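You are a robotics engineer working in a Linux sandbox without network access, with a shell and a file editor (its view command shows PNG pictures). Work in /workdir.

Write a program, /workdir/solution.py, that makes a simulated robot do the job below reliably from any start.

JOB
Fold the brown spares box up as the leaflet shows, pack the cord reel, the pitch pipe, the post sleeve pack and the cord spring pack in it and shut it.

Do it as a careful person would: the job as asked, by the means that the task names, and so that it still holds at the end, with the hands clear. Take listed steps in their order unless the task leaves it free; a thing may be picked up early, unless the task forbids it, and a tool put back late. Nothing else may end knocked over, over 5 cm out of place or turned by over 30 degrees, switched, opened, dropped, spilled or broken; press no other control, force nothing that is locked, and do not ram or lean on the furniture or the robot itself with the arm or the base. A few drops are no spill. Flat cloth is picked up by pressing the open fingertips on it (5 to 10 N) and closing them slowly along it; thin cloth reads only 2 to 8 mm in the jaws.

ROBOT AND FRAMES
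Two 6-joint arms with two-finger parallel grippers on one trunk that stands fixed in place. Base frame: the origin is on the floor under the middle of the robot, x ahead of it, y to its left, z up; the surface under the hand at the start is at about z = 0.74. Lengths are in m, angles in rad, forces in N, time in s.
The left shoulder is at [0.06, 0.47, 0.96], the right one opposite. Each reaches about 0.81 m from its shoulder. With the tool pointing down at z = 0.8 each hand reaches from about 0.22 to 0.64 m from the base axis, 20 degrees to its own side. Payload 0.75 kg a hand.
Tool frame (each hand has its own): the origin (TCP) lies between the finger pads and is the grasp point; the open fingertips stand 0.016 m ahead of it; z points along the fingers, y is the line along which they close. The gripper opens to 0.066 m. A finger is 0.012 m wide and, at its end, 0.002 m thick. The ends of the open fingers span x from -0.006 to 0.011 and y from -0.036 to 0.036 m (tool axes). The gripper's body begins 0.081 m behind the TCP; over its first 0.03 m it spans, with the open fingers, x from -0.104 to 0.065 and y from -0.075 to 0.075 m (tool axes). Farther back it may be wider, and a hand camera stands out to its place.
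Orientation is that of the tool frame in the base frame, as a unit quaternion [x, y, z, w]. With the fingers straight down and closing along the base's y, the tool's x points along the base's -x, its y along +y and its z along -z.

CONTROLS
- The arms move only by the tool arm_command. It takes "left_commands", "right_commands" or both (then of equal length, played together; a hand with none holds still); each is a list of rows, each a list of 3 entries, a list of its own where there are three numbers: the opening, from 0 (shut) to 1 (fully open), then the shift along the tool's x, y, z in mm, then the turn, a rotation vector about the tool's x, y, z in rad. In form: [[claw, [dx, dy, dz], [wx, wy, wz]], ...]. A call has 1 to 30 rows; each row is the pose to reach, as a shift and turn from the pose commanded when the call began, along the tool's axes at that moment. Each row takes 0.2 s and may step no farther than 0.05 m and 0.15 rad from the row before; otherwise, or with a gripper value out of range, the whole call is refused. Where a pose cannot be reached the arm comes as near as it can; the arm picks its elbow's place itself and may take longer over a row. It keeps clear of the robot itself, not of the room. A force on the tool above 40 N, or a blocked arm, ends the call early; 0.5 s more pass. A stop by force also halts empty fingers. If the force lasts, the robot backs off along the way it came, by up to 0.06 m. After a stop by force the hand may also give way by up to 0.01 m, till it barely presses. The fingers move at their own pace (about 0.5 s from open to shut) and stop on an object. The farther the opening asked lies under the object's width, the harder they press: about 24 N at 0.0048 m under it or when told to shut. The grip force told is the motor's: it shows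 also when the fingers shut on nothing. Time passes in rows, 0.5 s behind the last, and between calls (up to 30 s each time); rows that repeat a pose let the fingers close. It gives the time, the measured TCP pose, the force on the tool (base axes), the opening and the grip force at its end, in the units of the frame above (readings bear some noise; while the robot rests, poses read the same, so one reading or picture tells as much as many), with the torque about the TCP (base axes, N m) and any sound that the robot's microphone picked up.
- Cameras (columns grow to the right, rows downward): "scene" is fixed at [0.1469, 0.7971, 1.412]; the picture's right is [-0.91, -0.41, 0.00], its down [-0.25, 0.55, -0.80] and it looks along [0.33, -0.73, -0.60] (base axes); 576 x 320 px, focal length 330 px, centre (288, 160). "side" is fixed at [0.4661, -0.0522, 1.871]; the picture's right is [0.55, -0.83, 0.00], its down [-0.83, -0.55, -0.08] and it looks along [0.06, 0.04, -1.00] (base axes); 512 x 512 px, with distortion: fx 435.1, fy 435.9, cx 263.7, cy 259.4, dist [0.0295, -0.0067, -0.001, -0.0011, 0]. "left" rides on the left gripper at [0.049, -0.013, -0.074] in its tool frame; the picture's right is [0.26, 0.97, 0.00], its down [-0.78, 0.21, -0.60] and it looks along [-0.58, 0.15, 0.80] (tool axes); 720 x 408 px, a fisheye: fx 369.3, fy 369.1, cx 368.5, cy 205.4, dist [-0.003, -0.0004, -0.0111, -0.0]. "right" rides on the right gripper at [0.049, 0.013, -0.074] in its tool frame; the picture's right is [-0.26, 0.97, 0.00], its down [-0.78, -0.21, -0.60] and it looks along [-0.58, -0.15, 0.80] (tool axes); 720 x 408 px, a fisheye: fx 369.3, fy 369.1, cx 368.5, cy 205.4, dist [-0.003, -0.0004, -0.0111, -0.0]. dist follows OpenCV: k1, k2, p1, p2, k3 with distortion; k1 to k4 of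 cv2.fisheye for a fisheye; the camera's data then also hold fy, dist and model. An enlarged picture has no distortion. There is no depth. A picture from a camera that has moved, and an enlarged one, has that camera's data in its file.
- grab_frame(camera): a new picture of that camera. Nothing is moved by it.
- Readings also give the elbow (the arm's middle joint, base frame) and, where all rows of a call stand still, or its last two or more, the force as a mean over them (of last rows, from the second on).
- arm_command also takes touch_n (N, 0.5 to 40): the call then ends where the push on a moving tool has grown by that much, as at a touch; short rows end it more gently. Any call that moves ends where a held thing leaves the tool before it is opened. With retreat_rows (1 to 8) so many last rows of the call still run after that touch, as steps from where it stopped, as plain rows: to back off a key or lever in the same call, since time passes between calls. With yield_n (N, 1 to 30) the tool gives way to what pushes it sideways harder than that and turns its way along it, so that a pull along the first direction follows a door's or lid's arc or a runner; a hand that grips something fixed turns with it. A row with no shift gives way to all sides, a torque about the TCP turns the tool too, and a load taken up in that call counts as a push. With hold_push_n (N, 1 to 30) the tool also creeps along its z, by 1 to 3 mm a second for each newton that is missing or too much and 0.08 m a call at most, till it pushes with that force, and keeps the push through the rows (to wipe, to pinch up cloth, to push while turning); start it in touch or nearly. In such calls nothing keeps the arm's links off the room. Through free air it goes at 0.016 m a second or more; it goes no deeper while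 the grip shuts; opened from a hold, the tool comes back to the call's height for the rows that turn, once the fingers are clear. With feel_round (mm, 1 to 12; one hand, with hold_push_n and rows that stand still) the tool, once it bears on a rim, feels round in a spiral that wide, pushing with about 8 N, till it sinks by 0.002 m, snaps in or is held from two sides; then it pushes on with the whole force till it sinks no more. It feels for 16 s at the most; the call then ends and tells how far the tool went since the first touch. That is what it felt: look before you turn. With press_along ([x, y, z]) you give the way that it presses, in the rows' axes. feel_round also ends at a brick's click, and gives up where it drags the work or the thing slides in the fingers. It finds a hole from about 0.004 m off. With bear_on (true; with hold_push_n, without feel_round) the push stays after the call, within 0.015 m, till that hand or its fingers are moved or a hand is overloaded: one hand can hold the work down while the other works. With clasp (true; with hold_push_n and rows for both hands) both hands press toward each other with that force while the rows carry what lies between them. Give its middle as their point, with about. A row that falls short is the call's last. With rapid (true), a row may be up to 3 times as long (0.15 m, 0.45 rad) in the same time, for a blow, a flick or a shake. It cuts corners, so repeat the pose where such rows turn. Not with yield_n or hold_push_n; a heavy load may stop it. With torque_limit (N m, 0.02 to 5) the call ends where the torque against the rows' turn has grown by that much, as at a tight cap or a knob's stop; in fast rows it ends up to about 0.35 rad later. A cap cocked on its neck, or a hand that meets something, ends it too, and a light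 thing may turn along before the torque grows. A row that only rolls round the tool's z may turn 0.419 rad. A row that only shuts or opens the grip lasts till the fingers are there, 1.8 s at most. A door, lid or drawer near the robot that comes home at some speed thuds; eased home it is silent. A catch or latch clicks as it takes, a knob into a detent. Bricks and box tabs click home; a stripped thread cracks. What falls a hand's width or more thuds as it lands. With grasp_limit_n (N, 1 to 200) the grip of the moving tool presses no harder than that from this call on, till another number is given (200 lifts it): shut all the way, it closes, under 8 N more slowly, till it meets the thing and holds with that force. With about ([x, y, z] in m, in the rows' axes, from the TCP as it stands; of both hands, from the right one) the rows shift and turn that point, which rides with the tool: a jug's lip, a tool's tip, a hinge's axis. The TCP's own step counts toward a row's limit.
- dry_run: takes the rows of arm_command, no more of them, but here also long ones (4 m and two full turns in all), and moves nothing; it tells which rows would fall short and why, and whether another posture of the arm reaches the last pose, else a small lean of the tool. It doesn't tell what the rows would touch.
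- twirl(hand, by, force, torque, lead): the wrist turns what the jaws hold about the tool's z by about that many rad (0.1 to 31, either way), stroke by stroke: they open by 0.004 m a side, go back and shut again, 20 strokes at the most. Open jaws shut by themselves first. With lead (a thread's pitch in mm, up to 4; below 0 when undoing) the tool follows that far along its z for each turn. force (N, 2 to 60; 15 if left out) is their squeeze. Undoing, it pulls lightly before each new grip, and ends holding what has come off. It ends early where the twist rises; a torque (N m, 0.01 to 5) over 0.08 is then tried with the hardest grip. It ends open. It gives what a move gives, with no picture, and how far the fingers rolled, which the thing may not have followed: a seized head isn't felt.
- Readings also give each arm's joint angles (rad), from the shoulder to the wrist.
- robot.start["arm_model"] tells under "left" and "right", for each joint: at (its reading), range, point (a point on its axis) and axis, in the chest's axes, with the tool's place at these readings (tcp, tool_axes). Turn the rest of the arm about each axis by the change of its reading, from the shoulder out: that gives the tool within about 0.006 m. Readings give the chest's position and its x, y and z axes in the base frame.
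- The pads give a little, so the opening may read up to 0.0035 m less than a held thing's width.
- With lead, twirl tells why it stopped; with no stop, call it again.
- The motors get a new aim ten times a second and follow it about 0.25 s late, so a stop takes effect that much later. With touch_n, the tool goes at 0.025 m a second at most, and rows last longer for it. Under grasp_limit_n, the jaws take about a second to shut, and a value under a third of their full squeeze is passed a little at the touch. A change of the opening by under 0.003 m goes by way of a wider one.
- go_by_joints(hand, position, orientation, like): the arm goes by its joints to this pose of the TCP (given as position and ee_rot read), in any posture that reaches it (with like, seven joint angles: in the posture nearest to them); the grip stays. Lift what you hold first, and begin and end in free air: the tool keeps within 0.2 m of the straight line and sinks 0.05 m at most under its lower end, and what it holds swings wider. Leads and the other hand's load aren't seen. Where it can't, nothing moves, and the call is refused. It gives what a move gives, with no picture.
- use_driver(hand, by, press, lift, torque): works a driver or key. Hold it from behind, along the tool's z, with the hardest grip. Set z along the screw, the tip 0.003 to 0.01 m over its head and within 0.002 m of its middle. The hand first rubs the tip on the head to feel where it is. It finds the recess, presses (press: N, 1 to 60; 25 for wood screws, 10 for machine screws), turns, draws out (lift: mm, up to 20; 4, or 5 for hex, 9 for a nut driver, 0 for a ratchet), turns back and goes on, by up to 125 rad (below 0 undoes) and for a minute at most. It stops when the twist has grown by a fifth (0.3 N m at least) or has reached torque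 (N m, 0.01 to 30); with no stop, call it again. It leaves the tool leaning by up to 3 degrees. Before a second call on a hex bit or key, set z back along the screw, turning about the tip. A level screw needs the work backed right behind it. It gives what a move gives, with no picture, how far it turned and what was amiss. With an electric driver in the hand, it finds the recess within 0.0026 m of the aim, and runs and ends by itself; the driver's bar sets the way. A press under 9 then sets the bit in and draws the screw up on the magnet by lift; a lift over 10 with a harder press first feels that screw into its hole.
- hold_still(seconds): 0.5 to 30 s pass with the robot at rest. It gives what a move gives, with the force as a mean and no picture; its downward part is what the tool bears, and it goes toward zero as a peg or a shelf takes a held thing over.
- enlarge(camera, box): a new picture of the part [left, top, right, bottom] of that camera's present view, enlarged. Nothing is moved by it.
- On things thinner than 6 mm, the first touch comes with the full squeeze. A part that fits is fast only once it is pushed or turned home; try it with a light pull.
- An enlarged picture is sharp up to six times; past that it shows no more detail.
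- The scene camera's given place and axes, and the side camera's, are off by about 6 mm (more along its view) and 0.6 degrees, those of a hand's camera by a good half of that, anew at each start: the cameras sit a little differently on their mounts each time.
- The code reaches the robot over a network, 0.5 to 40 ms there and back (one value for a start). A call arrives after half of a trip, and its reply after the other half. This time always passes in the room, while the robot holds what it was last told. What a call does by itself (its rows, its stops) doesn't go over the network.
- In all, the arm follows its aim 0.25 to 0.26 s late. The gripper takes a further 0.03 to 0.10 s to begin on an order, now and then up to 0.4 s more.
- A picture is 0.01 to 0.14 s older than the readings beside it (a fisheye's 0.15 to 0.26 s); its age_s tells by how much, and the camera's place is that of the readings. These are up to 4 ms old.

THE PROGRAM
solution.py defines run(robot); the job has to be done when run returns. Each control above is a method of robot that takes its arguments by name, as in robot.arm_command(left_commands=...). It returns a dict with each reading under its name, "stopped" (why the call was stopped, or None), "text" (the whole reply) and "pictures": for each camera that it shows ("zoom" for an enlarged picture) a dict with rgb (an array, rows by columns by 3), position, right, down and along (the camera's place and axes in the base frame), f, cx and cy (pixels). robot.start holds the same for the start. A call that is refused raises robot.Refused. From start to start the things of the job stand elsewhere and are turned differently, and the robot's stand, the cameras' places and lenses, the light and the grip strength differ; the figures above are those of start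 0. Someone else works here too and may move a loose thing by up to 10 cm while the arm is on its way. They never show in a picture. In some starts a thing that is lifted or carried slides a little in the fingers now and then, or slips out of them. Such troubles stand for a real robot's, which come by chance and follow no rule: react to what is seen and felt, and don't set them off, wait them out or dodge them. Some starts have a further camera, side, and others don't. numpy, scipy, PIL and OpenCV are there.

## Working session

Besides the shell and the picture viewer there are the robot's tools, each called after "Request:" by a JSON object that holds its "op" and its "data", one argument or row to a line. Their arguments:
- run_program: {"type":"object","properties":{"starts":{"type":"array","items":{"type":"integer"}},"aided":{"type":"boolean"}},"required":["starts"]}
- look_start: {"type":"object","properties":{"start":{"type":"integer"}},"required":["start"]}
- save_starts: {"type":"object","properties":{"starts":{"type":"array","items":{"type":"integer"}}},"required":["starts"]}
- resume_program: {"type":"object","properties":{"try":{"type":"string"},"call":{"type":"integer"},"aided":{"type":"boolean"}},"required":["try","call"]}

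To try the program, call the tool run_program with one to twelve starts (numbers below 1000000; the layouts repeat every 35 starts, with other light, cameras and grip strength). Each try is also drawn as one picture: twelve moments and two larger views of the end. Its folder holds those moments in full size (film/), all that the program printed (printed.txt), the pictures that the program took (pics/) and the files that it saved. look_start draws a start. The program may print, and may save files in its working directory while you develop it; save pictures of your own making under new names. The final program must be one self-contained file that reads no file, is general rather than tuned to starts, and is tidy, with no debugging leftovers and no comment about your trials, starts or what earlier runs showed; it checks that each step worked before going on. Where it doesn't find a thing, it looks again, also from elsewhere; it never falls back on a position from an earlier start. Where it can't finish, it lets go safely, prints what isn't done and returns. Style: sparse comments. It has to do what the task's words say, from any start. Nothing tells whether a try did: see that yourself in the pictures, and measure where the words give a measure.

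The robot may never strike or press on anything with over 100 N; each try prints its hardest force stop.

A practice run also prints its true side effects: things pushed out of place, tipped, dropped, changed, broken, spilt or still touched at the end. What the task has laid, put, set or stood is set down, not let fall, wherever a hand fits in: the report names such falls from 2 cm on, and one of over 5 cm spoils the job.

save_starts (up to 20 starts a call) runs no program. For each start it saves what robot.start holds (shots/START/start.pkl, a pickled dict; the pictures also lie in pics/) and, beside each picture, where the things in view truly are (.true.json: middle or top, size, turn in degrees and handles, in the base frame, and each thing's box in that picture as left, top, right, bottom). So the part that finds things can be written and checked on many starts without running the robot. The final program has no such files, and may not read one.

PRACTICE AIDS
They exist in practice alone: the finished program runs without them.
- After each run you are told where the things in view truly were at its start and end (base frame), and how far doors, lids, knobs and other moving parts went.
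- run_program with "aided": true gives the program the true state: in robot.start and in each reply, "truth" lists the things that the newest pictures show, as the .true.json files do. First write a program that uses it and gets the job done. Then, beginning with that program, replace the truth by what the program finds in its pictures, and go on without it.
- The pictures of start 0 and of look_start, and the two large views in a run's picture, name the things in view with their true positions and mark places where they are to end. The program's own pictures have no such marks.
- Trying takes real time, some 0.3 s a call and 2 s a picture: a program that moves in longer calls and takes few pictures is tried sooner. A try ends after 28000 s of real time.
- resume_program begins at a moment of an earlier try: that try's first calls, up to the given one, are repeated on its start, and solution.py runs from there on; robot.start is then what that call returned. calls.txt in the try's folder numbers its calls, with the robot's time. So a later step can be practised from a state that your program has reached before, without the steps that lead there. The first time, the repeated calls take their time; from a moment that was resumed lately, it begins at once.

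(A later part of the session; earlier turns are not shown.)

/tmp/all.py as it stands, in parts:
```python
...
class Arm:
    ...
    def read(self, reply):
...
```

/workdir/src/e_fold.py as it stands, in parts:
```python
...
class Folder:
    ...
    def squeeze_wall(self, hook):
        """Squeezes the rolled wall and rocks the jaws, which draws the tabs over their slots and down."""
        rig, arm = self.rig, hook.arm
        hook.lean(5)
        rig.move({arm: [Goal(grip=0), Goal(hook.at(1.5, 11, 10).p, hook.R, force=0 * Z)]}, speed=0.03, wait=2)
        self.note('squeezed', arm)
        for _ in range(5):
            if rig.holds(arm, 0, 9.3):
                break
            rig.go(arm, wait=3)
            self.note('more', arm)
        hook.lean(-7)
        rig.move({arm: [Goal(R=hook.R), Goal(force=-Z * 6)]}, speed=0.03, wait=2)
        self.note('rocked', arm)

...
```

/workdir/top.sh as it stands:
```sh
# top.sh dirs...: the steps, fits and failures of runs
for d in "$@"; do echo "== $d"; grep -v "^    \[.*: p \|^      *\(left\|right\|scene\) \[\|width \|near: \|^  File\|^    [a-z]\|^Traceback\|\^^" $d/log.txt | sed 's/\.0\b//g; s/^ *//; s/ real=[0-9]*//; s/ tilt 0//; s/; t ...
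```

View /workdir/v/a.png

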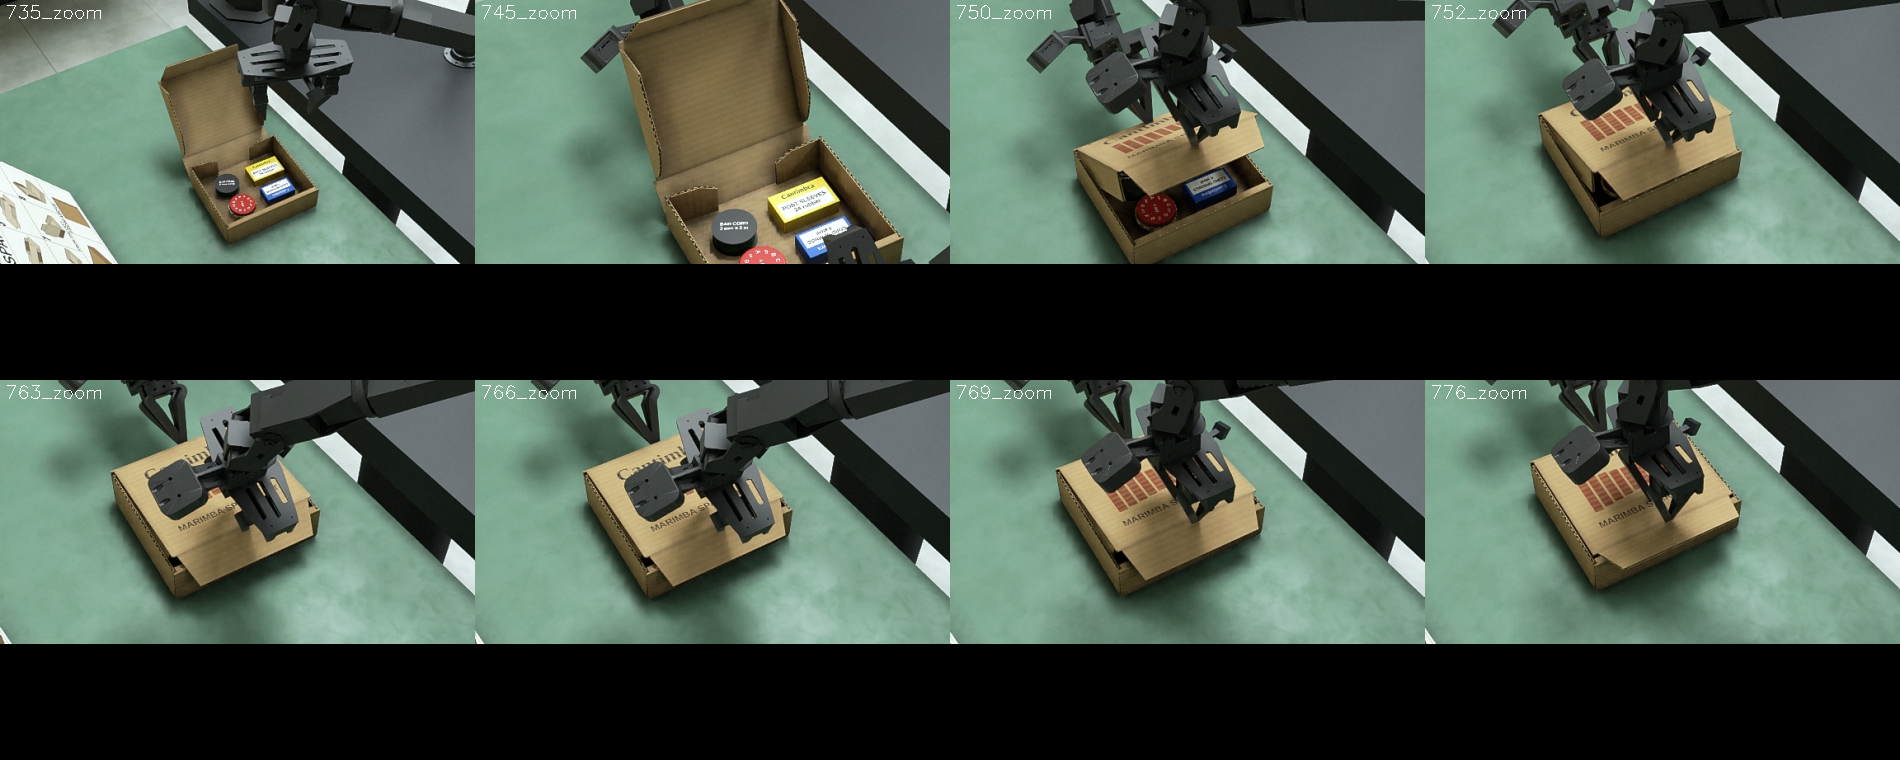

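```bash
cd /workdir; for s in 24 13 2; do echo == $s; grep -B1 -A15 -m1 "shutting the lid" runs/088_start$s/log.txt | cut -c1-130 | sed 's/\.0\b//g; s/^ *//' | grep -v "handsS\|stop:\|deep:\|eased\|backed\|70 85"; done; for s in 1 2 9 11 13 15 24 3 4 8 14; do echo -n "$s: "; grep -B3 -m1 "shutting the lid" runs/088_start$s/log.txt | grep -c zzz >/dev/null; awk '/packing the cord reel/{p=1} p&&/ fit /{l=$0} /raising the back|shutting/{if(p){print l; exit}}' runs/088_start$s/log.txt | sed 's/.*\] *\(.*\) n=.*/\1/'; done
```

```text
== 24
[758] t=1212 fit [375.3 14.7 6.2] err [-3.7 6.7 0.2] BW=43 lid=13(13) flap=52(54) n=371/490 mis=0.005
[758] t=1212 real=1841 shutting the lid
[768] near: misfit 0.000 shift [-0.7 1.4 -0.4] 49
[769] behind: p [-2 153 43] err [-2.4 2.3 -0.7] F [1 0 -6] w 0 N 24 
[770] pushed: p [3 62 65] err [3.2 4.6 -5.1] F [-2 9 6] w 0 N 23 
[776] above: p [1 -47 147] err [1.5 -0.8 1.2] F [7 -3 10] w 36 N 0 
[777] caught: p [7 -71 119] err [7.1 -6.6 15.5] F [-2 -15 23] w 34.3 N 0 
[780] 70 106: p [-11 -37 96] err [-10.9 13.7 0.7] F [-8 -8 0] w 37 N 0 
[781] 75 108: p [-7 -41 86] err [-7.1 12.3 3] F [8 9 -2] w 37 N 0 
[782] 80.5 104: p [-6 -47 72] err [-6.3 10.1 1.8] F [8 8 -3] w 37 N 0 
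[785] turned: p [-7 -60 66] err [-6.8 3.7 -4] F [-8 -9 2] w 37 N 0 
== 13
[802] t=1274 fit [377.4 -16.9 173.7] err [2.4 2.1 0.3] BW=43 lid=12(12) flap=50(54) n=280/369 mis=0.003
[802] t=1274 real=1978 shutting the lid
[812] near: misfit 0.001 shift [1.2 0.4 0.3] 43
[813] behind: p [-0 155 41] err [-0.4 4.4 -2.3] F [2 0 -6] w 0 N 18 
[814] pushed: p [6 66 64] err [5.8 9 -5.7] F [-4 14 4] w 0 N 18 
[820] above: p [-0 -45 147] err [-0.1 1.2 1.6] F [4 -3 5] w 36.1 N 0 
[821] caught: p [-6 -62 99] err [-5.9 2.3 -3.9] F [2 -0 4] w 36.7 N 0 
[824] 70 106: p [-16 -36 90] err [-15.9 14.6 -4.9] F [-9 -9 0] w 37 N 0 
[825] 75 108: p [-10 -43 79] err [-10.5 10.5 -3.9] F [9 9 -3] w 37 N 0 
[826] 80.5 104: p [-9 -48 65] err [-9.4 9 -4.8] F [7 8 -3] w 37 N 0 
[828] turned: p [-10 -60 63] err [-9.8 3.6 -7.2] F [-8 -9 2] w 37 N 0 
== 2
[817] t=1277 fit [373.6 -16.2 174.5] err [-6.4 0.8 -0] BW=45 lid=10(12) flap=54(54) NW=105(93) n=510/598 mis=0.003
[817] t=1277 real=1898 shutting the lid
[827] near: misfit 0.003 shift [1 1.2 0.5] 50
[828] behind: p [-3 154 42] err [-3.3 2.7 -1.5] F [2 -1 -6] w 0 N 26 
[829] pushed: p [3 64 65] err [3 7.1 -5.1] F [-4 12 5] w 0 N 26 
[835] above: p [8 -53 156] err [7.9 -6 9.9] F [-10 -27 21] w 34 N 0 
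>> 836 stopped in row 4 (left hand): the force on the tool passed its limit at 45 N (the readings are from after the stop); the
[836] FAILED: stopped in row 4 (left hand): the force on the tool passed its limit at 45 N (the readings are from after the stop
[847] t=1323 fit [387.5 -5.3 171.4] err [-6.5 0.7 -0] BW=48 lid=26(28) flap=77(73) FWG=91(93) NW=114(92) n=404/533 mis=0.002
[851] t=1329 fit [387.5 -4.8 171.2] err [-6.5 1.2 -0.2] BW=48 lid=26(28) flap=76(73) FWG=91(93) NW=123(92) n=507/637 mis=0.004
[851] t=1329 real=1968 shutting the lid
[861] near: misfit 0.001 shift [0.8 2 1] 26
[862] behind: p [-2 152 42] err [-2.2 0.8 -1] F [3 -2 -6] w 0 N 26 
[863] pushed: p [-1 60 66] err [-0.6 3 -4.1] F [-5 9 5] w 0 N 25 
[866] above: p [-1 -47 145] err [-0.7 -0.4 -1] F [1 -0 -5] w 37 N 0 
[867] caught: p [-3 -62 103] err [-2.6 2.4 0.3] F [2 2 6] w 37 N 0 
1: NBE=96(91)
2: NW=105(93)
9: 
11: NW=102(95)
13: 
15: lid=8(14) NW=107(99)
24: 
3: NW=107(94)
4: lid=11(16) NW=101(96)
8: flap=69(63)
14: 
```

```bash
cd /workdir && for s in 24 13; do echo == $s; grep -A40 -m1 "shutting the lid" runs/088_start$s/log.txt | grep " fit " | cut -c1-150 | sed 's/\.0\b//g; s/^ *//'; done; grep " fit " runs/088_start13/log.txt | grep "FWG\|NW" | cut -c1-150 | sed 's/\.0\b//g; s/^ *//' | head -8; grep -h "flat:" runs/088_*/log.txt | sed 's/.*p \[/[/; s/F \[.*\] w/w/' | sed 's/\.0\b//g' | paste - - -
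```

```text
== 24
[795] t=1275 fit [378.3 -21.2 12.9] err [-2.7 8.8 0.2] BW=49(48) lid=32(32) flap=77(76) FWG=96(97) NW=88(92) n=323/454 mis=0.004
[799] t=1284 fit [378.3 -23.5 13] err [-2.7 6.5 0.4] BW=51 lid=30(32) flap=79(76) FWG=96(97) NW=90(92) n=353/460 mis=0.004
[832] t=1344 fit [379.4 -26.4 12.5] err [-1.6 6.6 0.6] BW=88(88) lid=92(93) flap=88(87) FWG=96 NW=90 n=450/616 mis=0.003
== 13
[838] t=1336 fit [371.9 24.8 165] err [2.9 5.8 -0.4] BW=60 lid=-0(20) flap=96(76) FWG=102(97) NW=88(90) n=313/429 mis=0.005
[842] t=1345 fit [370.7 22 165.4] err [1.7 3 0.1] BW=48 lid=17(20) flap=78(76) FWG=98(97) NW=85(90) n=259/370 mis=0.002
[866] t=1394 fit [373.4 22.2 165.7] err [2.4 3.2 0.4] BW=45 lid=20(20) flap=79(77) FWG=96(97) NW=85(91) n=247/375 mis=0.004
[546] t=825 fit [373.1 -15.4 173.2] err [2.1 2.6 0.5] BW=44 lid=8(11) flap=-17(-15) FWG=83(83) NW=-1(0) n=331/386 mis=0.001
[571] t=876 fit [377.6 -15.5 172.8] err [2.6 2.5 0.1] BW=42 lid=7(12) flap=-16(-15) FWG=97(97) NW=-1(0) n=301/385 mis=0.002
[604] t=951 fit [377.6 -15 172.1] err [2.6 2 0.6] BW=43 lid=8(12) flap=-17(-15) FWG=98(97) NW=82(86) n=282/329 mis=0.003
[627] t=1000 fit [384.8 -16 171.9] err [1.8 3 0.6] BW=41 lid=9(12) flap=-17(-15) FWG=97(97) NW=87(91) n=291/383 mis=0.003
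[654] t=1051 fit [385.6 -16.7 172] err [2.6 2.3 0.5] BW=36 lid=8(10) flap=62(63) FWG=97(97) NW=86(91) n=284/384 mis=0.002
[838] t=1336 fit [371.9 24.8 165] err [2.9 5.8 -0.4] BW=60 lid=-0(20) flap=96(76) FWG=102(97) NW=88(90) n=313/429 mis=0.005
[842] t=1345 fit [370.7 22 165.4] err [1.7 3 0.1] BW=48 lid=17(20) flap=78(76) FWG=98(97) NW=85(90) n=259/370 mis=0.002
[866] t=1394 fit [373.4 22.2 165.7] err [2.4 3.2 0.4] BW=45 lid=20(20) flap=79(77) FWG=96(97) NW=85(91) n=247/375 mis=0.004
[71 192 136] err [3.1 -0.2 3.2] w 8.1 N 8 	[-72 192 131] err [-4.2 0.6 -2.7] w 8.7 N 4 	[-71 193 130] err [-3.4 1.2 -2.8] w 6.9 N 4 
[72 85 156] err [3.7 0.1 -1.3] w 7.2 N 4 	[-71 93 156] err [-3 -1.3 -0.5] w 7.5 N 4 	[71 193 137] err [2.7 -0.4 4.3] w 9.5 N 7 
[69 195 133] err [1.3 -0.2 1.9] w 7.3 N 5 	[-72 200 127] err [-3.9 0.6 -2.1] w 8 N 4 	[72 91 161] err [4.1 1.3 4.1] w 7.3 N 3 
[-72 96 158] err [-4 -0.7 1.3] w 7.7 N 4 	[71 194 137] err [2.7 -0.8 4.2] w 9.3 N 9 	[71 196 134] err [2.5 -0.3 2.7] w 7.7 N 4 
[-67 200 127] err [1.3 -0.7 -0.6] w 10.1 N 6 	[-70 197 129] err [-2.3 0.2 -2.4] w 7.5 N 3 	[-72 171 151] err [-3.7 0.9 2.9] w 19.8 N 23 
[71 190 133] err [2.7 -0.6 -0.3] w 8.3 N 0 	[70 193 134] err [2.4 -1 3.1] w 6.7 N 7 	[-72 196 127] err [-3.4 1.1 -3.8] w 8.3 N 3 
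[70 192 134] err [2 -0.3 0.7] w 9.5 N 6 	[70 194 135] err [2.3 -0.9 3.3] w 8.1 N 6 	[-72 198 128] err [-3.9 1.1 -2.3] w 8.7 N 4 
[-71 199 127] err [-2.8 0.7 -1.8] w 7.6 N 4 	[73 87 158] err [4.6 0.2 0.2] w 6.4 N 4 	[71 193 136] err [2.5 -0.9 2.9] w 8.9 N 5 
[70 199 130] err [1.7 -0.8 2.5] w 7.6 N 4 	[-67 202 125] err [1.6 0.6 -0.9] w 8.1 N 8 	[-68 200 126] err [0.2 1.1 -2.2] w 7.3 N 4 
[71 191 140] err [3.1 -0.1 4.9] w 8.3 N 4 	[69 194 134] err [1.1 -1.8 3.1] w 7.2 N 4 	[-72 198 128] err [-4 1 -2.3] w 8.1 N 3 
[-71 197 129] err [-3 1.3 -2.9] w 7.2 N 4 	[71 188 140] err [2.7 -0.4 2.7] w 8.6 N 3 	[-72 191 134] err [-3.9 1.1 -2.6] w 8.4 N 3 
[-71 197 129] err [-3.2 1.2 -2.6] w 7.3 N 4 	[71 184 139] err [2.4 -0.1 -0.6] w 8.4 N 4 	[-72 187 135] err [-3.4 0.9 -2.7] w 8.4 N 3 
[-71 189 133] err [-2.7 0.4 -2.6] w 7 N 3 	[70 191 138] err [1.8 -1.1 3.8] w 9.1 N 4 	[70 196 134] err [1.6 0 2.5] w 6.6 N 6 
[-72 199 127] err [-3.9 1 -2.3] w 8.8 N 4 	[69 191 137] err [0.8 -1.2 2.1] w 8.9 N 4 	[70 193 135] err [1.6 -0.2 1] w 7.6 N 3 
[-72 198 128] err [-3.6 2 -3.1] w 9.1 N 3 	[-71 196 130] err [-3.2 2.7 -4.1] w 7.8 N 4 	
```

```bash
cd /workdir && cat > dev/wings.py <<'E'
import sys,re
for d in sys.argv[1:]:
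    L=open(d+'/log.txt').read().split('\n'); out=[]; cur=None; w=''
    for l in L:
        g=re.search(r'real=\d+ folding the (far|near) wing',l)
        if g: cur='FWG' if g[1]=='far' else 'NW'; w=''
        g=re.search(r'flat: .* w (\S+) N (\S+)',l)
        if g: w=f'w{g[1]}N{g[2]}'
        if cur and ' fit ' in l:
            g=re.search(cur+r'=(\S+)',l); out.append(f'{cur[0]}{g[1] if g else "?"}:{w}'); cur=None
    print(d.split('_')[-1],' '.join(out))
E
python3 dev/wings.py runs/088_*; cat src/d_view.py
```

```text
start1 F90(90):w8.1N8 N87(88):w8.7N4 N89(91):w6.9N4 F109(97):w7.2N4 N95(99):w7.5N4
start11 F86(87):w9.5N7 F91(92):w7.3N5 N102(95):w8.0N4 F108(101):w7.3N3 N102(97):w7.7N4
start12 
start13 F83(83):w9.3N9 F97(97):w7.7N4 N82(86):w10.1N6 N87(91):w7.5N3 N85(91):w19.8N23
start14 F84(85):w8.3N0 F95(96):w6.7N7 N91(94):w8.3N3
start15 F86(87):w9.5N6 F89(89):w8.1N6 N88(90):w8.7N4 N101(99):w7.6N4 F117(100):w6.4N4
start2 F86(88):w8.9N5 F93(94):w7.6N4 N85(87):w8.1N8 N91(93):w7.3N4
start24 F87(88):w8.3N4 F97(98):w7.2N4 N86(89):w8.1N3 N87(92):w7.2N4
start3 F94(95):w8.6N3 N88(90):w8.4N3 N102(94):w7.3N4
start4 F94(95):w8.4N4 N83(86):w8.4N3 N93(96):w7.0N3
start8 F88(91):w9.1N4 F90(93):w6.6N6 N99(92):w8.8N4
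start9 F88(89):w8.9N4 F96(97):w7.6N3 N86(88):w9.1N3 N87(89):w7.8N4
# ---------------------------------------------------------------- seeing

COARSE = 3


class View:
    """A picture with its camera. Colours are counted from that of the green table."""

    def __init__(self, picture, name, arm, errors):
        self.name, self.arm, self.data = name, arm, picture
        u, _, vt = np.linalg.svd(np.column_stack([picture['right'], picture['down'], picture['along']]))
        self.mount = A(picture['position'], float), u @ vt
        if arm is not None:
            self.motors, self.load = arm.motors.copy(), arm.load(arm.motors)
            p, R = arm.chain(self.motors)[:2]
            self.mount = R.T @ (self.mount[0] - p), R.T @ self.mount[1]
        self.place(errors)

        image = picture['rgb'].astype(np.float32)
        soft = cv2.GaussianBlur(image, (0, 0), 1.0) + 3
        warm, yellow, bright = np.log(soft[..., 0] / soft[..., 1]), np.log(soft[..., 1] / soft[..., 2]), soft.max(2)
        green = (warm < -0.14) & (yellow > 0.06) & (bright > 55)
        usual = [np.median(c[green]) for c in (warm, yellow, bright)] if green.mean() > 0.01 else [-0.25, 0.21, 130]
        self.warm, self.yellow, self.bright = warm - usual[0], yellow - usual[1], bright / usual[2]
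        self.table = (self.warm < 0.13) & (np.abs(self.yellow) < 0.17) & (self.bright > 0.42) & (self.bright < 1.5)
        self.card = (self.warm > 0.27) & (self.warm < 0.75) & (self.yellow > 0.02) & (self.yellow < 0.45) & (self.bright > 0.5)
        self.pale = (self.bright > 1.15) & (self.yellow < 0) & (self.warm < 0.33)
        self.plain, self.shade = self.table | (self.warm > 0.27), np.log(self.bright)
        self.tan = cv2.GaussianBlur(2 * image[..., 0] - image[..., 1] * np.exp(usual[0] + 0.2), (0, 0), 0.6) / usual[2]
        self.hue = cv2.GaussianBlur(image[..., 0] - image[..., 2] * np.exp(usual[0] + usual[1]), (0, 0), 0.6) * 2 / usual[2]
        self.grey = (self.warm < 0.33) & (self.yellow < 0.02) & (arm.sight if arm else False)
        votes = self.card - np.maximum(self.table, 0.8 * self.pale).astype(np.float32)
        self.votes = cv2.resize(votes, None, fx=1 / COARSE, fy=1 / COARSE, interpolation=cv2.INTER_AREA)

    def pose_with(self, errors):
        if self.arm is None:
            return self.mount[0] + errors[:3], rot(errors[3:]) @ self.mount[1]
        p, R = self.arm.chain(self.motors + self.arm.offset(self.motors, errors, self.load))[:2]
        return p + R @ (self.mount[0] + errors[10:13]), R @ rot(errors[13:16]) @ self.mount[1]

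    def place(self, errors):
        self.p, self.R = self.pose_with(errors)

    def project(self, points, pose=None):
        p, R = pose or (self.p, self.R)
        v, d = (points - p) @ R, self.data
        r = np.hypot(v[..., 0], v[..., 1]) + 1e-12
        t = np.minimum(np.arctan2(r, v[..., 2]), 1.35)
        scale = (t * np.polyval([*d['dist'][::-1], 1], t * t) if d.get('model') == 'fisheye' else np.tan(t)) / r
        return np.stack([d['f'] * v[..., 0] * scale + d['cx'], d.get('fy', d['f']) * v[..., 1] * scale + d['cy']], -1)

    def covered(self, box):
        """The coarse votes under the box's silhouette, from 1 for card to -1 for table."""
        mask = painted((self.project(box.outlines()) - (COARSE - 1) / 2) / COARSE, self.votes.shape)
        return self.votes[mask > 0]

    def pixel(self, p):
        return np.linalg.norm(p - self.p) / self.data['f']


def sample(image, uv, order=0):
    return map_coordinates(image, [uv[..., 1], uv[..., 0]], order=order)


def climb(score, x, steps, halvings):
    best = score(x)
    for _ in range(halvings):
        better = True
        while better:
            better = False
            for step in (*steps, *-steps):
                while (new := score(x + step)) > best:
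                    best, x, better = new, x + step, True
        steps = steps / 2
    return x, best


def gauss_newton(residuals, x, spread, scale):
    """Robust fit; spread is the standard deviation of a zero-mean prior on x."""
    for _ in range(2):
        r = residuals(x)
        J = np.column_stack([(residuals(x + d) - r) / 1e-5 for d in np.eye(len(x)) * 1e-5])
        w = 1 / (1 + (r / scale) ** 2) / scale ** 2
        x = x - np.linalg.solve(J.T @ (J * w[:, None]) + np.diag(1 / spread ** 2), J.T @ (w * r) + x / spread ** 2)
    return x


class Edges:
    """Where a view shows the step from card to table, sought across the expected silhouette."""

    def __init__(self, view, box, reach):
        panels, places, along = EDGES
        points = box.points(panels, places)
        sight = view.p - points
        facing = np.sum(box.frames[0][panels, :, 2] * sight, 1) / np.linalg.norm(sight, axis=1) / MM
        places = places + np.sign(facing)[:, None] * Z * 1.5
        uv, ahead, outside = (view.project(box.points(panels, places + d)) for d in (0, along, np.cross(along, Z)))
        n = (ahead - uv)[:, ::-1] * [1, -1] / (np.linalg.norm(ahead - uv, axis=1)[:, None] + 1e-9)
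        n *= np.sign(np.sum(n * (outside - uv), 1))[:, None]
        mask = painted(view.project(box.outlines()), view.card.shape)
        free = np.flatnonzero((np.abs(facing) > 0.12) & (sample(mask, uv + 4 * n) + sample(mask, uv + 8 * n) == 0))

        s = np.arange(-reach - 8, reach + 8.1, 0.5)
        line = uv[free, None] + n[free, None] * s[None, :, None]
        card, table, tan = sample(view.card, line), sample(view.table, line), sample(view.tan, line, 1)
        wing = np.isin(panels[free], [INDEX[name] for name in LID_PARTS[3:]]) & (table.mean(1) < 0.15)
        table[wing], tan[wing] = sample(view.grey, line[wing]), sample(view.hue, line[wing], 1)
        k = np.arange(16, len(s) - 16)
        drop = tan[:, k - 2] - tan[:, k + 2]
        likely = drop * (card[:, k - 6] & table[:, k + 14])
        best = likely.argmax(1)
        i = np.flatnonzero((likely.max(1) > 0.12) & (best > 0) & (best < len(k) - 1))
        a, b, c = (drop[i, best[i] + d] for d in (-1, 0, 1))
        shift = s[k][best[i]] + np.clip(0.25 * (a - c) / (a - 2 * b + c - 1e-9), -0.5, 0.5)
        i = free[i]
        self.view, self.panels, self.places, self.n = view, panels[i], places[i], n[i]
        self.uv = uv[i] + n[i] * shift[:, None]

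    def misses(self, box, pose=None, shift=0):
        return np.sum((self.view.project(box.points(self.panels, self.places), pose) + shift - self.uv) * self.n, 1)


ARM_SPREAD = A([0.015] * 3 + [0.03] * 3 + [0.002, 0.003, 0.005, 0.005] + [0.003] * 3 + [0.007] * 3)
SPREADS = {'left': ARM_SPREAD, 'right': ARM_SPREAD, 'scene': A([0.008] * 3 + [0.01] * 3)}


def calibrate(views, box, errors, reaches):
    """Fits the flat blank's place and the errors of joints and cameras to its outline in all views."""
    spread = np.concatenate([[0.05, 0.05, 0.2], *SPREADS.values()])
    ends = np.cumsum([3, *map(len, SPREADS.values())])
    part = {name: slice(a, b) for name, a, b in zip(SPREADS, ends, ends[1:])}
    x = np.concatenate([np.zeros(3), *(errors[name] for name in SPREADS)])

    def residuals(x):
        moved = box.placed(box.pose + x[:3])
        return np.concatenate([e.misses(moved, e.view.pose_with(x[part[e.view.name]])) for e in edges])

    for reach in reaches:
        edges = [Edges(v, box.placed(box.pose + x[:3]), reach) for v in views]
        x = gauss_newton(residuals, x, spread, max(1.0, reach / 5))
        for v in views:
            v.place(x[part[v.name]])
    return box.placed(box.pose + x[:3]), {name: x[part[name]] for name in SPREADS}, np.abs(residuals(x))


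def past_fingers(views):
    """The pixels of a hand's camera that its open fingers leave free, from views of different places."""
    hidden = np.mean([~v.table & (v.bright < 0.6) for v in views], 0) > 0.8
    return cv2.dilate(hidden.astype(np.uint8), np.ones((9, 9))) == 0


def overlap(views, box):
    return sum(v.covered(box).sum() * ((v.p[2] - TABLE) / v.data['f']) ** 2 for v in views)


def misfit(views, box, doubt=20):
    """The share of the silhouette that shows the table rather than card; doubt counts against one that is hardly seen."""
    votes = np.concatenate([v.covered(box) for v in views])
    return (np.sum(votes < -0.9) + doubt) / (np.sum(np.abs(votes) > 0.9) + 100)


def roughly(views, box, loose=()):
    """Moves the box and its loose creases till it covers the most card and the least table."""
    def score(b):
        if not all(-70 * ('ear' in name or name == 'flap') - 3 <= b[name] <= 125 - 33 * (name == 'back_wall') for name in loose):
            return -np.inf
        return overlap(views, b) - 2e-6 * np.abs(b.state - expected)[3:].sum()

    def improved(b, steps, halvings):
        return b.changed(climb(lambda by: score(b.changed(by)), 0 * one[0], A(steps), halvings)[0])

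    def settled(b):
        b = improved(b, steps[:3], 2)
        for name in loose:
            b = max([b] + [b.bent(**{name: a}) for a in range(-60, 121, 10)], key=score)
        return improved(b, steps, 3)

    expected, one = box.state, np.eye(len(box.state))
    steps = [one[0] * 0.012, one[1] * 0.012, one[2] * 0.05]
    for name in loose:
        k = 3 + INDEX[name]
        steps += [one[k] * 8] + [(one[k] - one[3 + INDEX[child]]) * 8 for child in loose if PANELS[child][0] == name]
    best = settled(box)
    if 'lid' in loose:
        shapes = [best.bent(back_wall=wall, lid=lid, flap=box['flap']) for wall, lid in product(range(0, 91, 18), range(5, 96, 15))]
        shapes = sorted((improved(b, steps[:2], 1) for b in shapes), key=score)[-3:]
        best = max([best] + [settled(improved(b, steps, 1)) for b in shapes], key=score)
    return best


def exactly(views, box, loose=()):
    """Fits the box to the edges; each view may sit a pixel off."""
    creases = [6.0 if name in loose else 1.0 if abs(box[name]) > 2 else 1e-3 for name in PANELS]
    spread, n = np.r_[0.01, 0.01, 0.05, creases, [0.6] * 2 * len(views)], len(box.state)
    x = np.zeros(len(spread))

    def residuals(x):
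        moved = box.changed(x[:n])
        return np.concatenate([e.misses(moved, shift=shift) for e, shift in zip(edges, x[n:].reshape(-1, 2))])

    for reach in 10, 6, 4:
        edges = [Edges(v, box.changed(x[:n]), reach) for v in views]
        x = gauss_newton(residuals, x, spread, max(1.0, reach / 4))
    return box.changed(x[:n] * [1, 1, 1, *(name in loose for name in PANELS)]), np.abs(residuals(x))


def contrast(views, box, name):
    """How plainly the views show a standing panel's free edges, also in front of other card."""
    panels, places, along = EDGES
    own = (panels == INDEX[name]) & ((places[:, :2] - PANELS[name][1]) @ PANELS[name][2] > 5)
    piece = np.r_[0, np.cumsum(np.abs(np.diff(along[own], axis=0)).sum(1) > 0.6)]
    points, ahead = (box.points(INDEX[name], places[own] + d) for d in (0, along[own]))
    total = 0
    for v in views:
        uv, pixel = v.project(points), v.pixel(points[0])
        n = (v.project(ahead) - uv)[:, ::-1] * [1, -1]
        length, r = np.linalg.norm(n, axis=1) + 1e-9, 1.5 + 0.0015 / pixel
        n /= length[:, None]
        clear = np.all([sample(v.plain, uv + n * s) for s in (r + 2, -r - 2)], 0)
        weight = (points[:, 2] > TABLE + 0.008) * clear * length * pixel / MM
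        for image in v.shade, v.warm:
            step = np.clip(sample(image, uv + n * r, 1) - sample(image, uv - n * r, 1), -0.4, 0.4)
            total += np.abs(np.bincount(piece, weight * step)).sum()
    return total


def plainest(views, box, name, expected):
    """The angle at which a panel's edges are best seen."""
    angles = np.arange(-70.0 if name.endswith('_ear') else 20.0, 126, 2)
    scores = A([contrast(views, box.bent(**{name: a}), name) for a in angles])
    return angles[np.argmax(scores / (1 + 0.4 * np.tanh(((angles - expected) / 30) ** 2)))]


CELL = 0.004
GRID = np.stack(np.meshgrid(np.arange(0.1, 0.9, CELL), np.arange(-0.76, 0.76, CELL), [TABLE], indexing='ij'), -1)[:, :, 0]


def from_above(views, shows, height=0.0):
    """Which cells of the table any view shows as asked."""
    return np.any([sample(shows(v), v.project(GRID + Z * height)) for v in views], 0)


def cells(points):
    return np.round((A(points) - GRID[0, 0])[..., 1::-1] / CELL).astype(np.int32)


def ring(inner, outer):
    r = np.hypot(*np.mgrid[-14:15, -14:15]) * CELL
    kernel = (r >= inner) & (r < outer)
    return lambda mask: cv2.filter2D(mask.astype(np.float32), -1, kernel / kernel.sum(), borderType=cv2.BORDER_CONSTANT)


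def find_box(views, box):
    """Looks for a box of this shape all over the table."""
    card = from_above(views, lambda v: v.card) & ~from_above(views, lambda v: v.table | v.pale)
    card = cv2.blur((card & (GRID[..., 0] < 0.7)).astype(np.float32), (51, 51))
    middle = GRID[card >= 0.9 * card.max()].mean(0)
    tries = [Box(np.r_[0, 0, yaw, box.state[3:]]) for yaw in rad(np.arange(5, 360, 20))]
    tries = [b.placed([*(middle - b.outlines().mean(0))[:2], b.pose[2]]) for b in tries]
    score = partial(overlap, views)
    tries = [roughly(views, b) for mirror in (1, -1) for b in sorted((b for b in tries if b.mirror == mirror), key=score)[-2:]]
    return max(tries, key=score)


class Item:
    def __init__(self, name, size, colour):
        self.name, self.size, self.colour = name, A(size) * MM, colour
        self.round = size[0] == size[1]
        self.p, self.yaw, self.packed = None, 0.0, False

    def corners(self, x, y, yaw):
        turns = np.arange(20) * np.pi / 10
        outline = np.c_[np.cos(turns), np.sin(turns)] if self.round else A([[1, 1], [-1, 1], [-1, -1], [1, -1]])
        return A([[(*corner, z) for corner in outline / 2] for z in (0.1, 1)]) * self.size @ rot_z(yaw).T + [x, y, TABLE]

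    def lies_there(self, view):
        top = self.corners(*self.p[:2], self.yaw)[1]
        return sample(view.table, view.project(0.75 * top + 0.25 * top.mean(0))).mean() < 0.3

    def votes(self, view):
        """For each pixel, 1 where it may show the thing, -1 where it shows something else, else 0."""
        other = np.any([view.table, view.card] + [COLOURS[c](view) for c in COLOURS if c not in (self.colour, 'black')], 0)
        if view.arm is None and self.colour == 'black':
            return -1.0 * other
        votes = np.where(COLOURS[self.colour](view), 1.0, np.where(other, -1.0, view.pale * 0.5))
        return votes * view.arm.sight if view.arm else votes

    def find(self, views):
        """Looks for its colour with something else all round, then fits its shape."""
        radius, score, votes = self.size[0] / 2, 0, [self.votes(v) for v in views]
        for v, vote in zip(views, votes):
            vote = sample(vote, v.project(GRID + Z * self.size[2]))
            inside = ring(0, 0.85 * self.size[1] / 2 + 0.002 * (not self.round))
            share, around = inside(vote), ring(radius + 0.008, radius + 0.02)(vote < 0)
            own = np.minimum(1, inside(vote == 1) / (0.6 if self.round else 0.2))
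            score += np.where(share > 0, share * own * around ** 2, share / 4)
        self.score = score.max()
        if score.max() < 0.2:
            return False
        p = GRID[np.unravel_index(score.argmax(), score.shape)]
        patches = []
        for v, vote in zip(views, votes):
            u, w = v.project(p + Z * self.size[2]).astype(int)
            half = int(0.07 / v.pixel(p))
            if 0 < u < vote.shape[1] and 0 < w < vote.shape[0]:
                part = np.s_[max(w - half, 0):w + half, max(u - half, 0):u + half]
                patches.append((v, vote[part], [part[1].start, part[0].start]))

        def covered(x):
            total, corners = 0, self.corners(*x)
            for v, votes, origin in patches:
                uv = np.round((v.project(corners) - origin) * 16).astype(np.int32)
                for outline in cv2.convexHull(uv.reshape(-1, 2)), uv[1]:
                    total += np.sum(votes * cv2.fillConvexPoly(np.zeros(votes.shape, np.uint8), outline, 1, shift=4))
            return total

        seeds = [A([*p[:2], yaw]) for yaw in ([0] if self.round else rad(np.arange(0, 180, 20)))]
        x = max(seeds, key=covered)
        steps = [rot_z(x[2] + a)[:, 0] * 0.004 for a in rad([0, 90, 45, 135])] + [Z * 0.14] * (not self.round)
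        x = climb(covered, x, A(steps), 4)[0]
        self.p, self.yaw = A([*x[:2], TABLE]), x[2]
        return True


COLOURS = {
    'black': lambda v: (v.bright < 1.15) & (v.warm > 0.1) & (v.warm < 0.4) & (np.abs(v.yellow + 0.18) < 0.2) & ~v.table,
    'red': lambda v: (v.warm > 0.8) | (v.warm > 0.45) & (v.yellow < -0.05),
    'yellow': lambda v: (v.yellow > 0.45) & (v.warm > 0.15) & (v.warm < 0.6) & (v.bright > 0.6),
    'blue': lambda v: (v.yellow < -0.4) & (v.warm < 0.1) & (v.bright > 0.45),
}
ITEMS = [('cord reel', (50, 50, 22), 'black'), ('pitch pipe', (53, 53, 18), 'red'),
         ('post sleeve pack', (70, 42, 20), 'yellow'), ('cord spring pack', (62, 36, 18), 'blue')]
```

```bash
cd /workdir && for d in runs/088_*; do echo -n "${d##*_} "; awk '/rolling the front/{p=1} /back ear in/{p=0} p' $d/log.txt | grep "155:\|squeezed\|more:\|rocked\|heard\|press:\| fit " | head -14 | sed -E 's/.*\] (155|squeezed|more|rocked|press): p \[[^ ]* ([^ ]*) ([^ ]*)\] .* w ([^ ]*) N ([^ ]*).*/\1(\2,\3 w\4 N\5)/; s/.*heard: //; s/.* fit .*(WT=[^ ]*).*/\1/; s/.* fit .*/fit/; s/\.0\b//g; s/more//; s/squeezed/sq/' | tr '\n' ' '; echo; done; grep -h "side taken\|shut:" runs/088_start12/log.txt runs/088_start13/log.txt | sed 's/.* w /w /' | tr '\n' ';'; sed -n '275,283p' runs/088_start12/calls.txt | tr '\n' ';'
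```

```text
start1 155(-71,13 w29.1 N1) sq(-81,14 w8.7 N34) click, click rocked(-83,14 w9 N33) WT=90(80) press(-83,53 w39.9 N0) fit 
start11 155(-73,11 w29.7 N0) sq(-83,11 w8.8 N33) click, click rocked(-85,11 w9.1 N33) WT=90(80) press(-83,53 w39.5 N0) fit 
start12 155(-72,11 w28.8 N1) sq(-80,11 w15 N19) (-80,11 w15 N18) (-80,12 w14.7 N18) (-80,12 w14.4 N17) (-80,12 w14.1 N16) (-80,12 w13.8 N16) rocked(-82,12 w13.1 N14) WT=90(56) WT=90(56) WT=90(56) WT=90(56) 
start13 155(-72,15 w29.9 N2) sq(-82,14 w11.8 N20) (-82,14 w11.6 N21) (-83,14 w10.8 N18) (-83,14 w10.3 N18) (-83,14 w10.2 N17) (-84,14 w10.1 N17) rocked(-85,13 w9.3 N23) WT=90(75) click, click press(-82,53 w39.6 N0) fit 
start14 155(-72,13 w29.4 N2) sq(-82,13 w12.2 N18) (-83,14 w12.2 N18) (-83,14 w11.8 N17) (-83,14 w10.9 N16) (-84,14 w10.6 N15) (-84,14 w10.4 N14) rocked(-85,12 w9.1 N21) WT=90(75) click, click press(-83,54 w40.2 N0) fit 
start15 155(-73,13 w28.6 N1) sq(-82,15 w8.7 N33) click, click rocked(-85,14 w9 N33) WT=90(80) press(-83,54 w39.8 N0) fit 
start2 155(-71,9 w28.9 N1) sq(-84,10 w8.9 N33) click, click rocked(-86,9 w8.9 N33) WT=90(80) press(-82,53 w40 N0) fit 
start24 155(-71,15 w29.1 N2) sq(-82,16 w8.8 N26) click, click rocked(-84,15 w9.2 N27) WT=90(80) press(-83,53 w39.7 N0) fit 
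start3 155(-70,9 w29.2 N1) sq(-81,10 w8.9 N23) click, click rocked(-83,9 w9.2 N24) WT=90(80) press(-83,53 w40 N0) fit 
start4 155(-73,9 w29.4 N2) sq(-82,11 w8.8 N23) click, click rocked(-84,10 w9 N24) WT=90(80) press(-83,53 w39.6 N0) fit 
start8 155(-72,9 w29.4 N1) sq(-81,11 w8.8 N29) click, click rocked(-83,11 w9.1 N30) WT=90(80) press(-82,53 w39.9 N0) fit 
start9 155(-71,11 w29.1 N1) sq(-81,11 w9.1 N19) click, click rocked(-82,10 w9.3 N19) WT=90(80) press(-83,54 w39.5 N0) fit 
w 44.5 N 19 ;w 44.5 N 20 ;w 44.5 N 17 ;w 44.6 N 18 ;w 2.0 N 23 ;w 2.0 N 22 ;w 2.0 N 23 ;w 2.0 N 24 ;w 2.0 N 23 ;w 2.0 N 23 ;w 2.0 N 23 ;w 2.0 N 23 ;w 2.0 N 23 ;w 2.0 N 23 ;w 2.0 N 23 ;w 2.0 N 23 ;275 391.9 s arm_command;276 393.3 s arm_command;277 394.6 s arm_command;278 395.9 s arm_command;279 397.2 s arm_command;280 398.5 s arm_command;281 400.7 s arm_command;282 402.0 s arm_command;283 403.7 s arm_command;
```

```bash
cd /workdir && f(){ cut -c1-135 | sed 's/\.0\b//g; s/^ *//; s/ real=[0-9]*//; s/ tilt 0$//' | grep -v "handsS"; }; sed -n '/setting the post/,/setting the cord reel/p' runs/088_start1/log.txt | f | head -14; echo; grep -B6 -A14 "\[630\] FAILED" runs/088_start15/log.txt | f; echo; grep -B4 -A8 "\[696\] FAILED" runs/088_start2/log.txt | f; echo; grep -B5 -A2 "\[466\] FAILED" runs/088_start13/log.txt | f; echo; grep -B4 -A2 "\[716\] FAILED" runs/088_start24/log.txt | f; echo; grep -A7 "near front ear" runs/088_start2/log.txt | f
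```

```text
[33] t=42 setting the post sleeve pack aside
[36] post sleeve pack found (0.55) [0.535 -0.271] err [-0.6 -1 -1]
[43] FAILED: the post sleeve pack has moved
[50] t=84 setting the post sleeve pack aside
[52] post sleeve pack found (0.58) [0.527 -0.206] err [-0.6 -2 -0]
[52] FAILED: the post sleeve pack has moved
[57] t=91 setting the post sleeve pack aside
[59] post sleeve pack found (0.56) [0.527 -0.205] err [-0.8 -1 0]
[68] width 39.9 
[71] width 39.9 
[72] width 39.9 
[75] t=111 setting the cord reel aside

[619] t=1001 fit [392.4 4 270.1] err [-7.6 -1 0.1] NW=107(99) n=384/456 mis=0.003
[619] cord reel found (1.93) [0.425 0.044] err [-8.5 -1 0]
[619] t=1001 packing the pitch pipe
[621] pitch pipe found (0.61) [0.393 0.437] err [-5.8 -5.1 -0]
[628] width 51.2 
>> 630 stopped in row 13 (left hand): the held thing left the tool; the commanded pose is now the measured one
[630] FAILED: stopped in row 13 (left hand): the held thing left the tool; the commanded pose is now the measured one
[648] pitch pipe found (2.12) [0.378 0.26] err [-7.5 -3 -0]
[648] t=1039 packing the pitch pipe
[651] pitch pipe found (0.78) [0.379 0.26] err [-6.4 -3.1 -0]
[657] width 51.2 
[661] width 51.2 
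[662] width 51.2 
[669] t=1070 fit [391.7 7.8 269.7] err [-7.3 -1.2 -0.3] NW=107(99) n=394/473 mis=0.003
[669] pitch pipe found (1.52) [0.363 0.049] err [-8.1 -0.9 -0]
[669] t=1070 packing the post sleeve pack
[672] post sleeve pack found (0.52) [0.578 -0.352] err [-7.7 -0.5 -1]
[681] width 40 
[684] width 40 
[688] width 40 
[696] t=1110 fit [391.7 7.8 269.7] err [-7.3 -1.2 -0.3] NW=107(99) n=396/469 mis=0.003

[684] t=1084 packing the pitch pipe
[686] pitch pipe found (0.64) [0.595 0.412] err [-3.4 0 -0]
[694] width 49.7 
>> 696 stopped in row 12 (left hand): the held thing left the tool; the commanded pose is now the measured one
[696] FAILED: stopped in row 12 (left hand): the held thing left the tool; the commanded pose is now the measured one
[714] pitch pipe found (3.86) [0.46 0.271] err [-5.1 1.3 -0]
[714] t=1122 packing the pitch pipe
[717] pitch pipe found (0.76) [0.461 0.271] err [-4.1 0.6 -0]
[722] width 51.3 
[725] width 50.2 
[727] width 48.9 
[734] t=1153 fit [389.4 1.1 269.7] err [-6.6 2.1 -0.3] NW=105(93) n=476/624 mis=0.004
[734] pitch pipe found (2.09) [0.362 0.035] err [-5.2 1.2 -0]

[451] t=640 raising the back wall and the lid
[459] near: misfit 0.001 shift [-4 -1.6 -1.8] 12
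[460] side taken: p [97 -35 29] err [0.4 1 1] F [-8 -6 2] w 2 N 22 
[465] before: p [43 324 48] err [0.2 2.5 1.1] F [-3 1 4] w 59.8 N 0 
[466] pinched: p [38 319 60] err [-0.8 2.5 -0.6] F [4 1 -8] w 0 N 18 
[466] FAILED: the flap is not between the jaws
[477] t=681 fit [372.1 -10.7 173.6] err [2.1 5.3 0.2] BW=0(-0) lid=-0(0) flap=1 n=514/598 mis=0.002
[477] t=681 raising the back wall and the lid

[703] side taken: p [96 -37 28] err [-0.2 -0.5 -0.5] F [-1 0 8] w 1.8 N 33 
[712] t=1136 fit [375.3 15 6] err [-3.7 7 -0]  n=394/492 mis=0.006
[712] t=1136 raising the back wall and the lid
[716] near: misfit 0.063 shift [-1.3 -0.8 -0.7] 7
[716] FAILED: the box has moved
[729] t=1161 fit [375.4 14.4 6] err [-3.6 6.4 0] BW=34 lid=12(11) flap=64(63) n=353/457 mis=0.004
[729] t=1161 raising the back wall and the lid

[306] t=401 folding the near front ear in
[314] near: misfit 0.002 shift [-0.7 -0.8 0.1] 24
[316] 105: p [-20 -78 13] err [1.2 -2.1 0.1] F [-5 -5 4] w 65.9 N 0 
[317] back: p [-77 -145 16] err [2.2 0.2 0.6] F [6 3 -5] w 49.7 N 0 
[319] pinch: p [-84 -57 10] err [3.6 -9.7 -5.4] F [-5 -15 3] w 21.3 N 0 
[326] t=442 fit [416.9 35.9 191.7] err [-4.1 0.9 -0.4] NFE=50(52) n=618/652 mis=0.001
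[326] t=442 folding the near front ear in
[334] near: misfit 0.000 shift [-0.5 0.6 -0.1] 115
[336] 105: p [-22 -79 10] err [-0.7 -2.9 -2.4] F [-5 -6 3] w 65.9 N 0 
[337] back: p [-79 -146 15] err [0.1 -0.6 -0.2] F [4 5 -5] w 50 N 0 
[339] pinch: p [-90 -49 14] err [-1.7 -2 -1.7] F [-2 -4 2] w 20.8 N 0 
[345] t=472 fit [417.3 36.5 191.7] err [-4.7 1.5 -0.2] NFE=92(92) n=589/635 mis=0.001
[345] t=472 moving the box into reach
[351] near: misfit 0.000 shift [0.3 -1.1 0] 115
```

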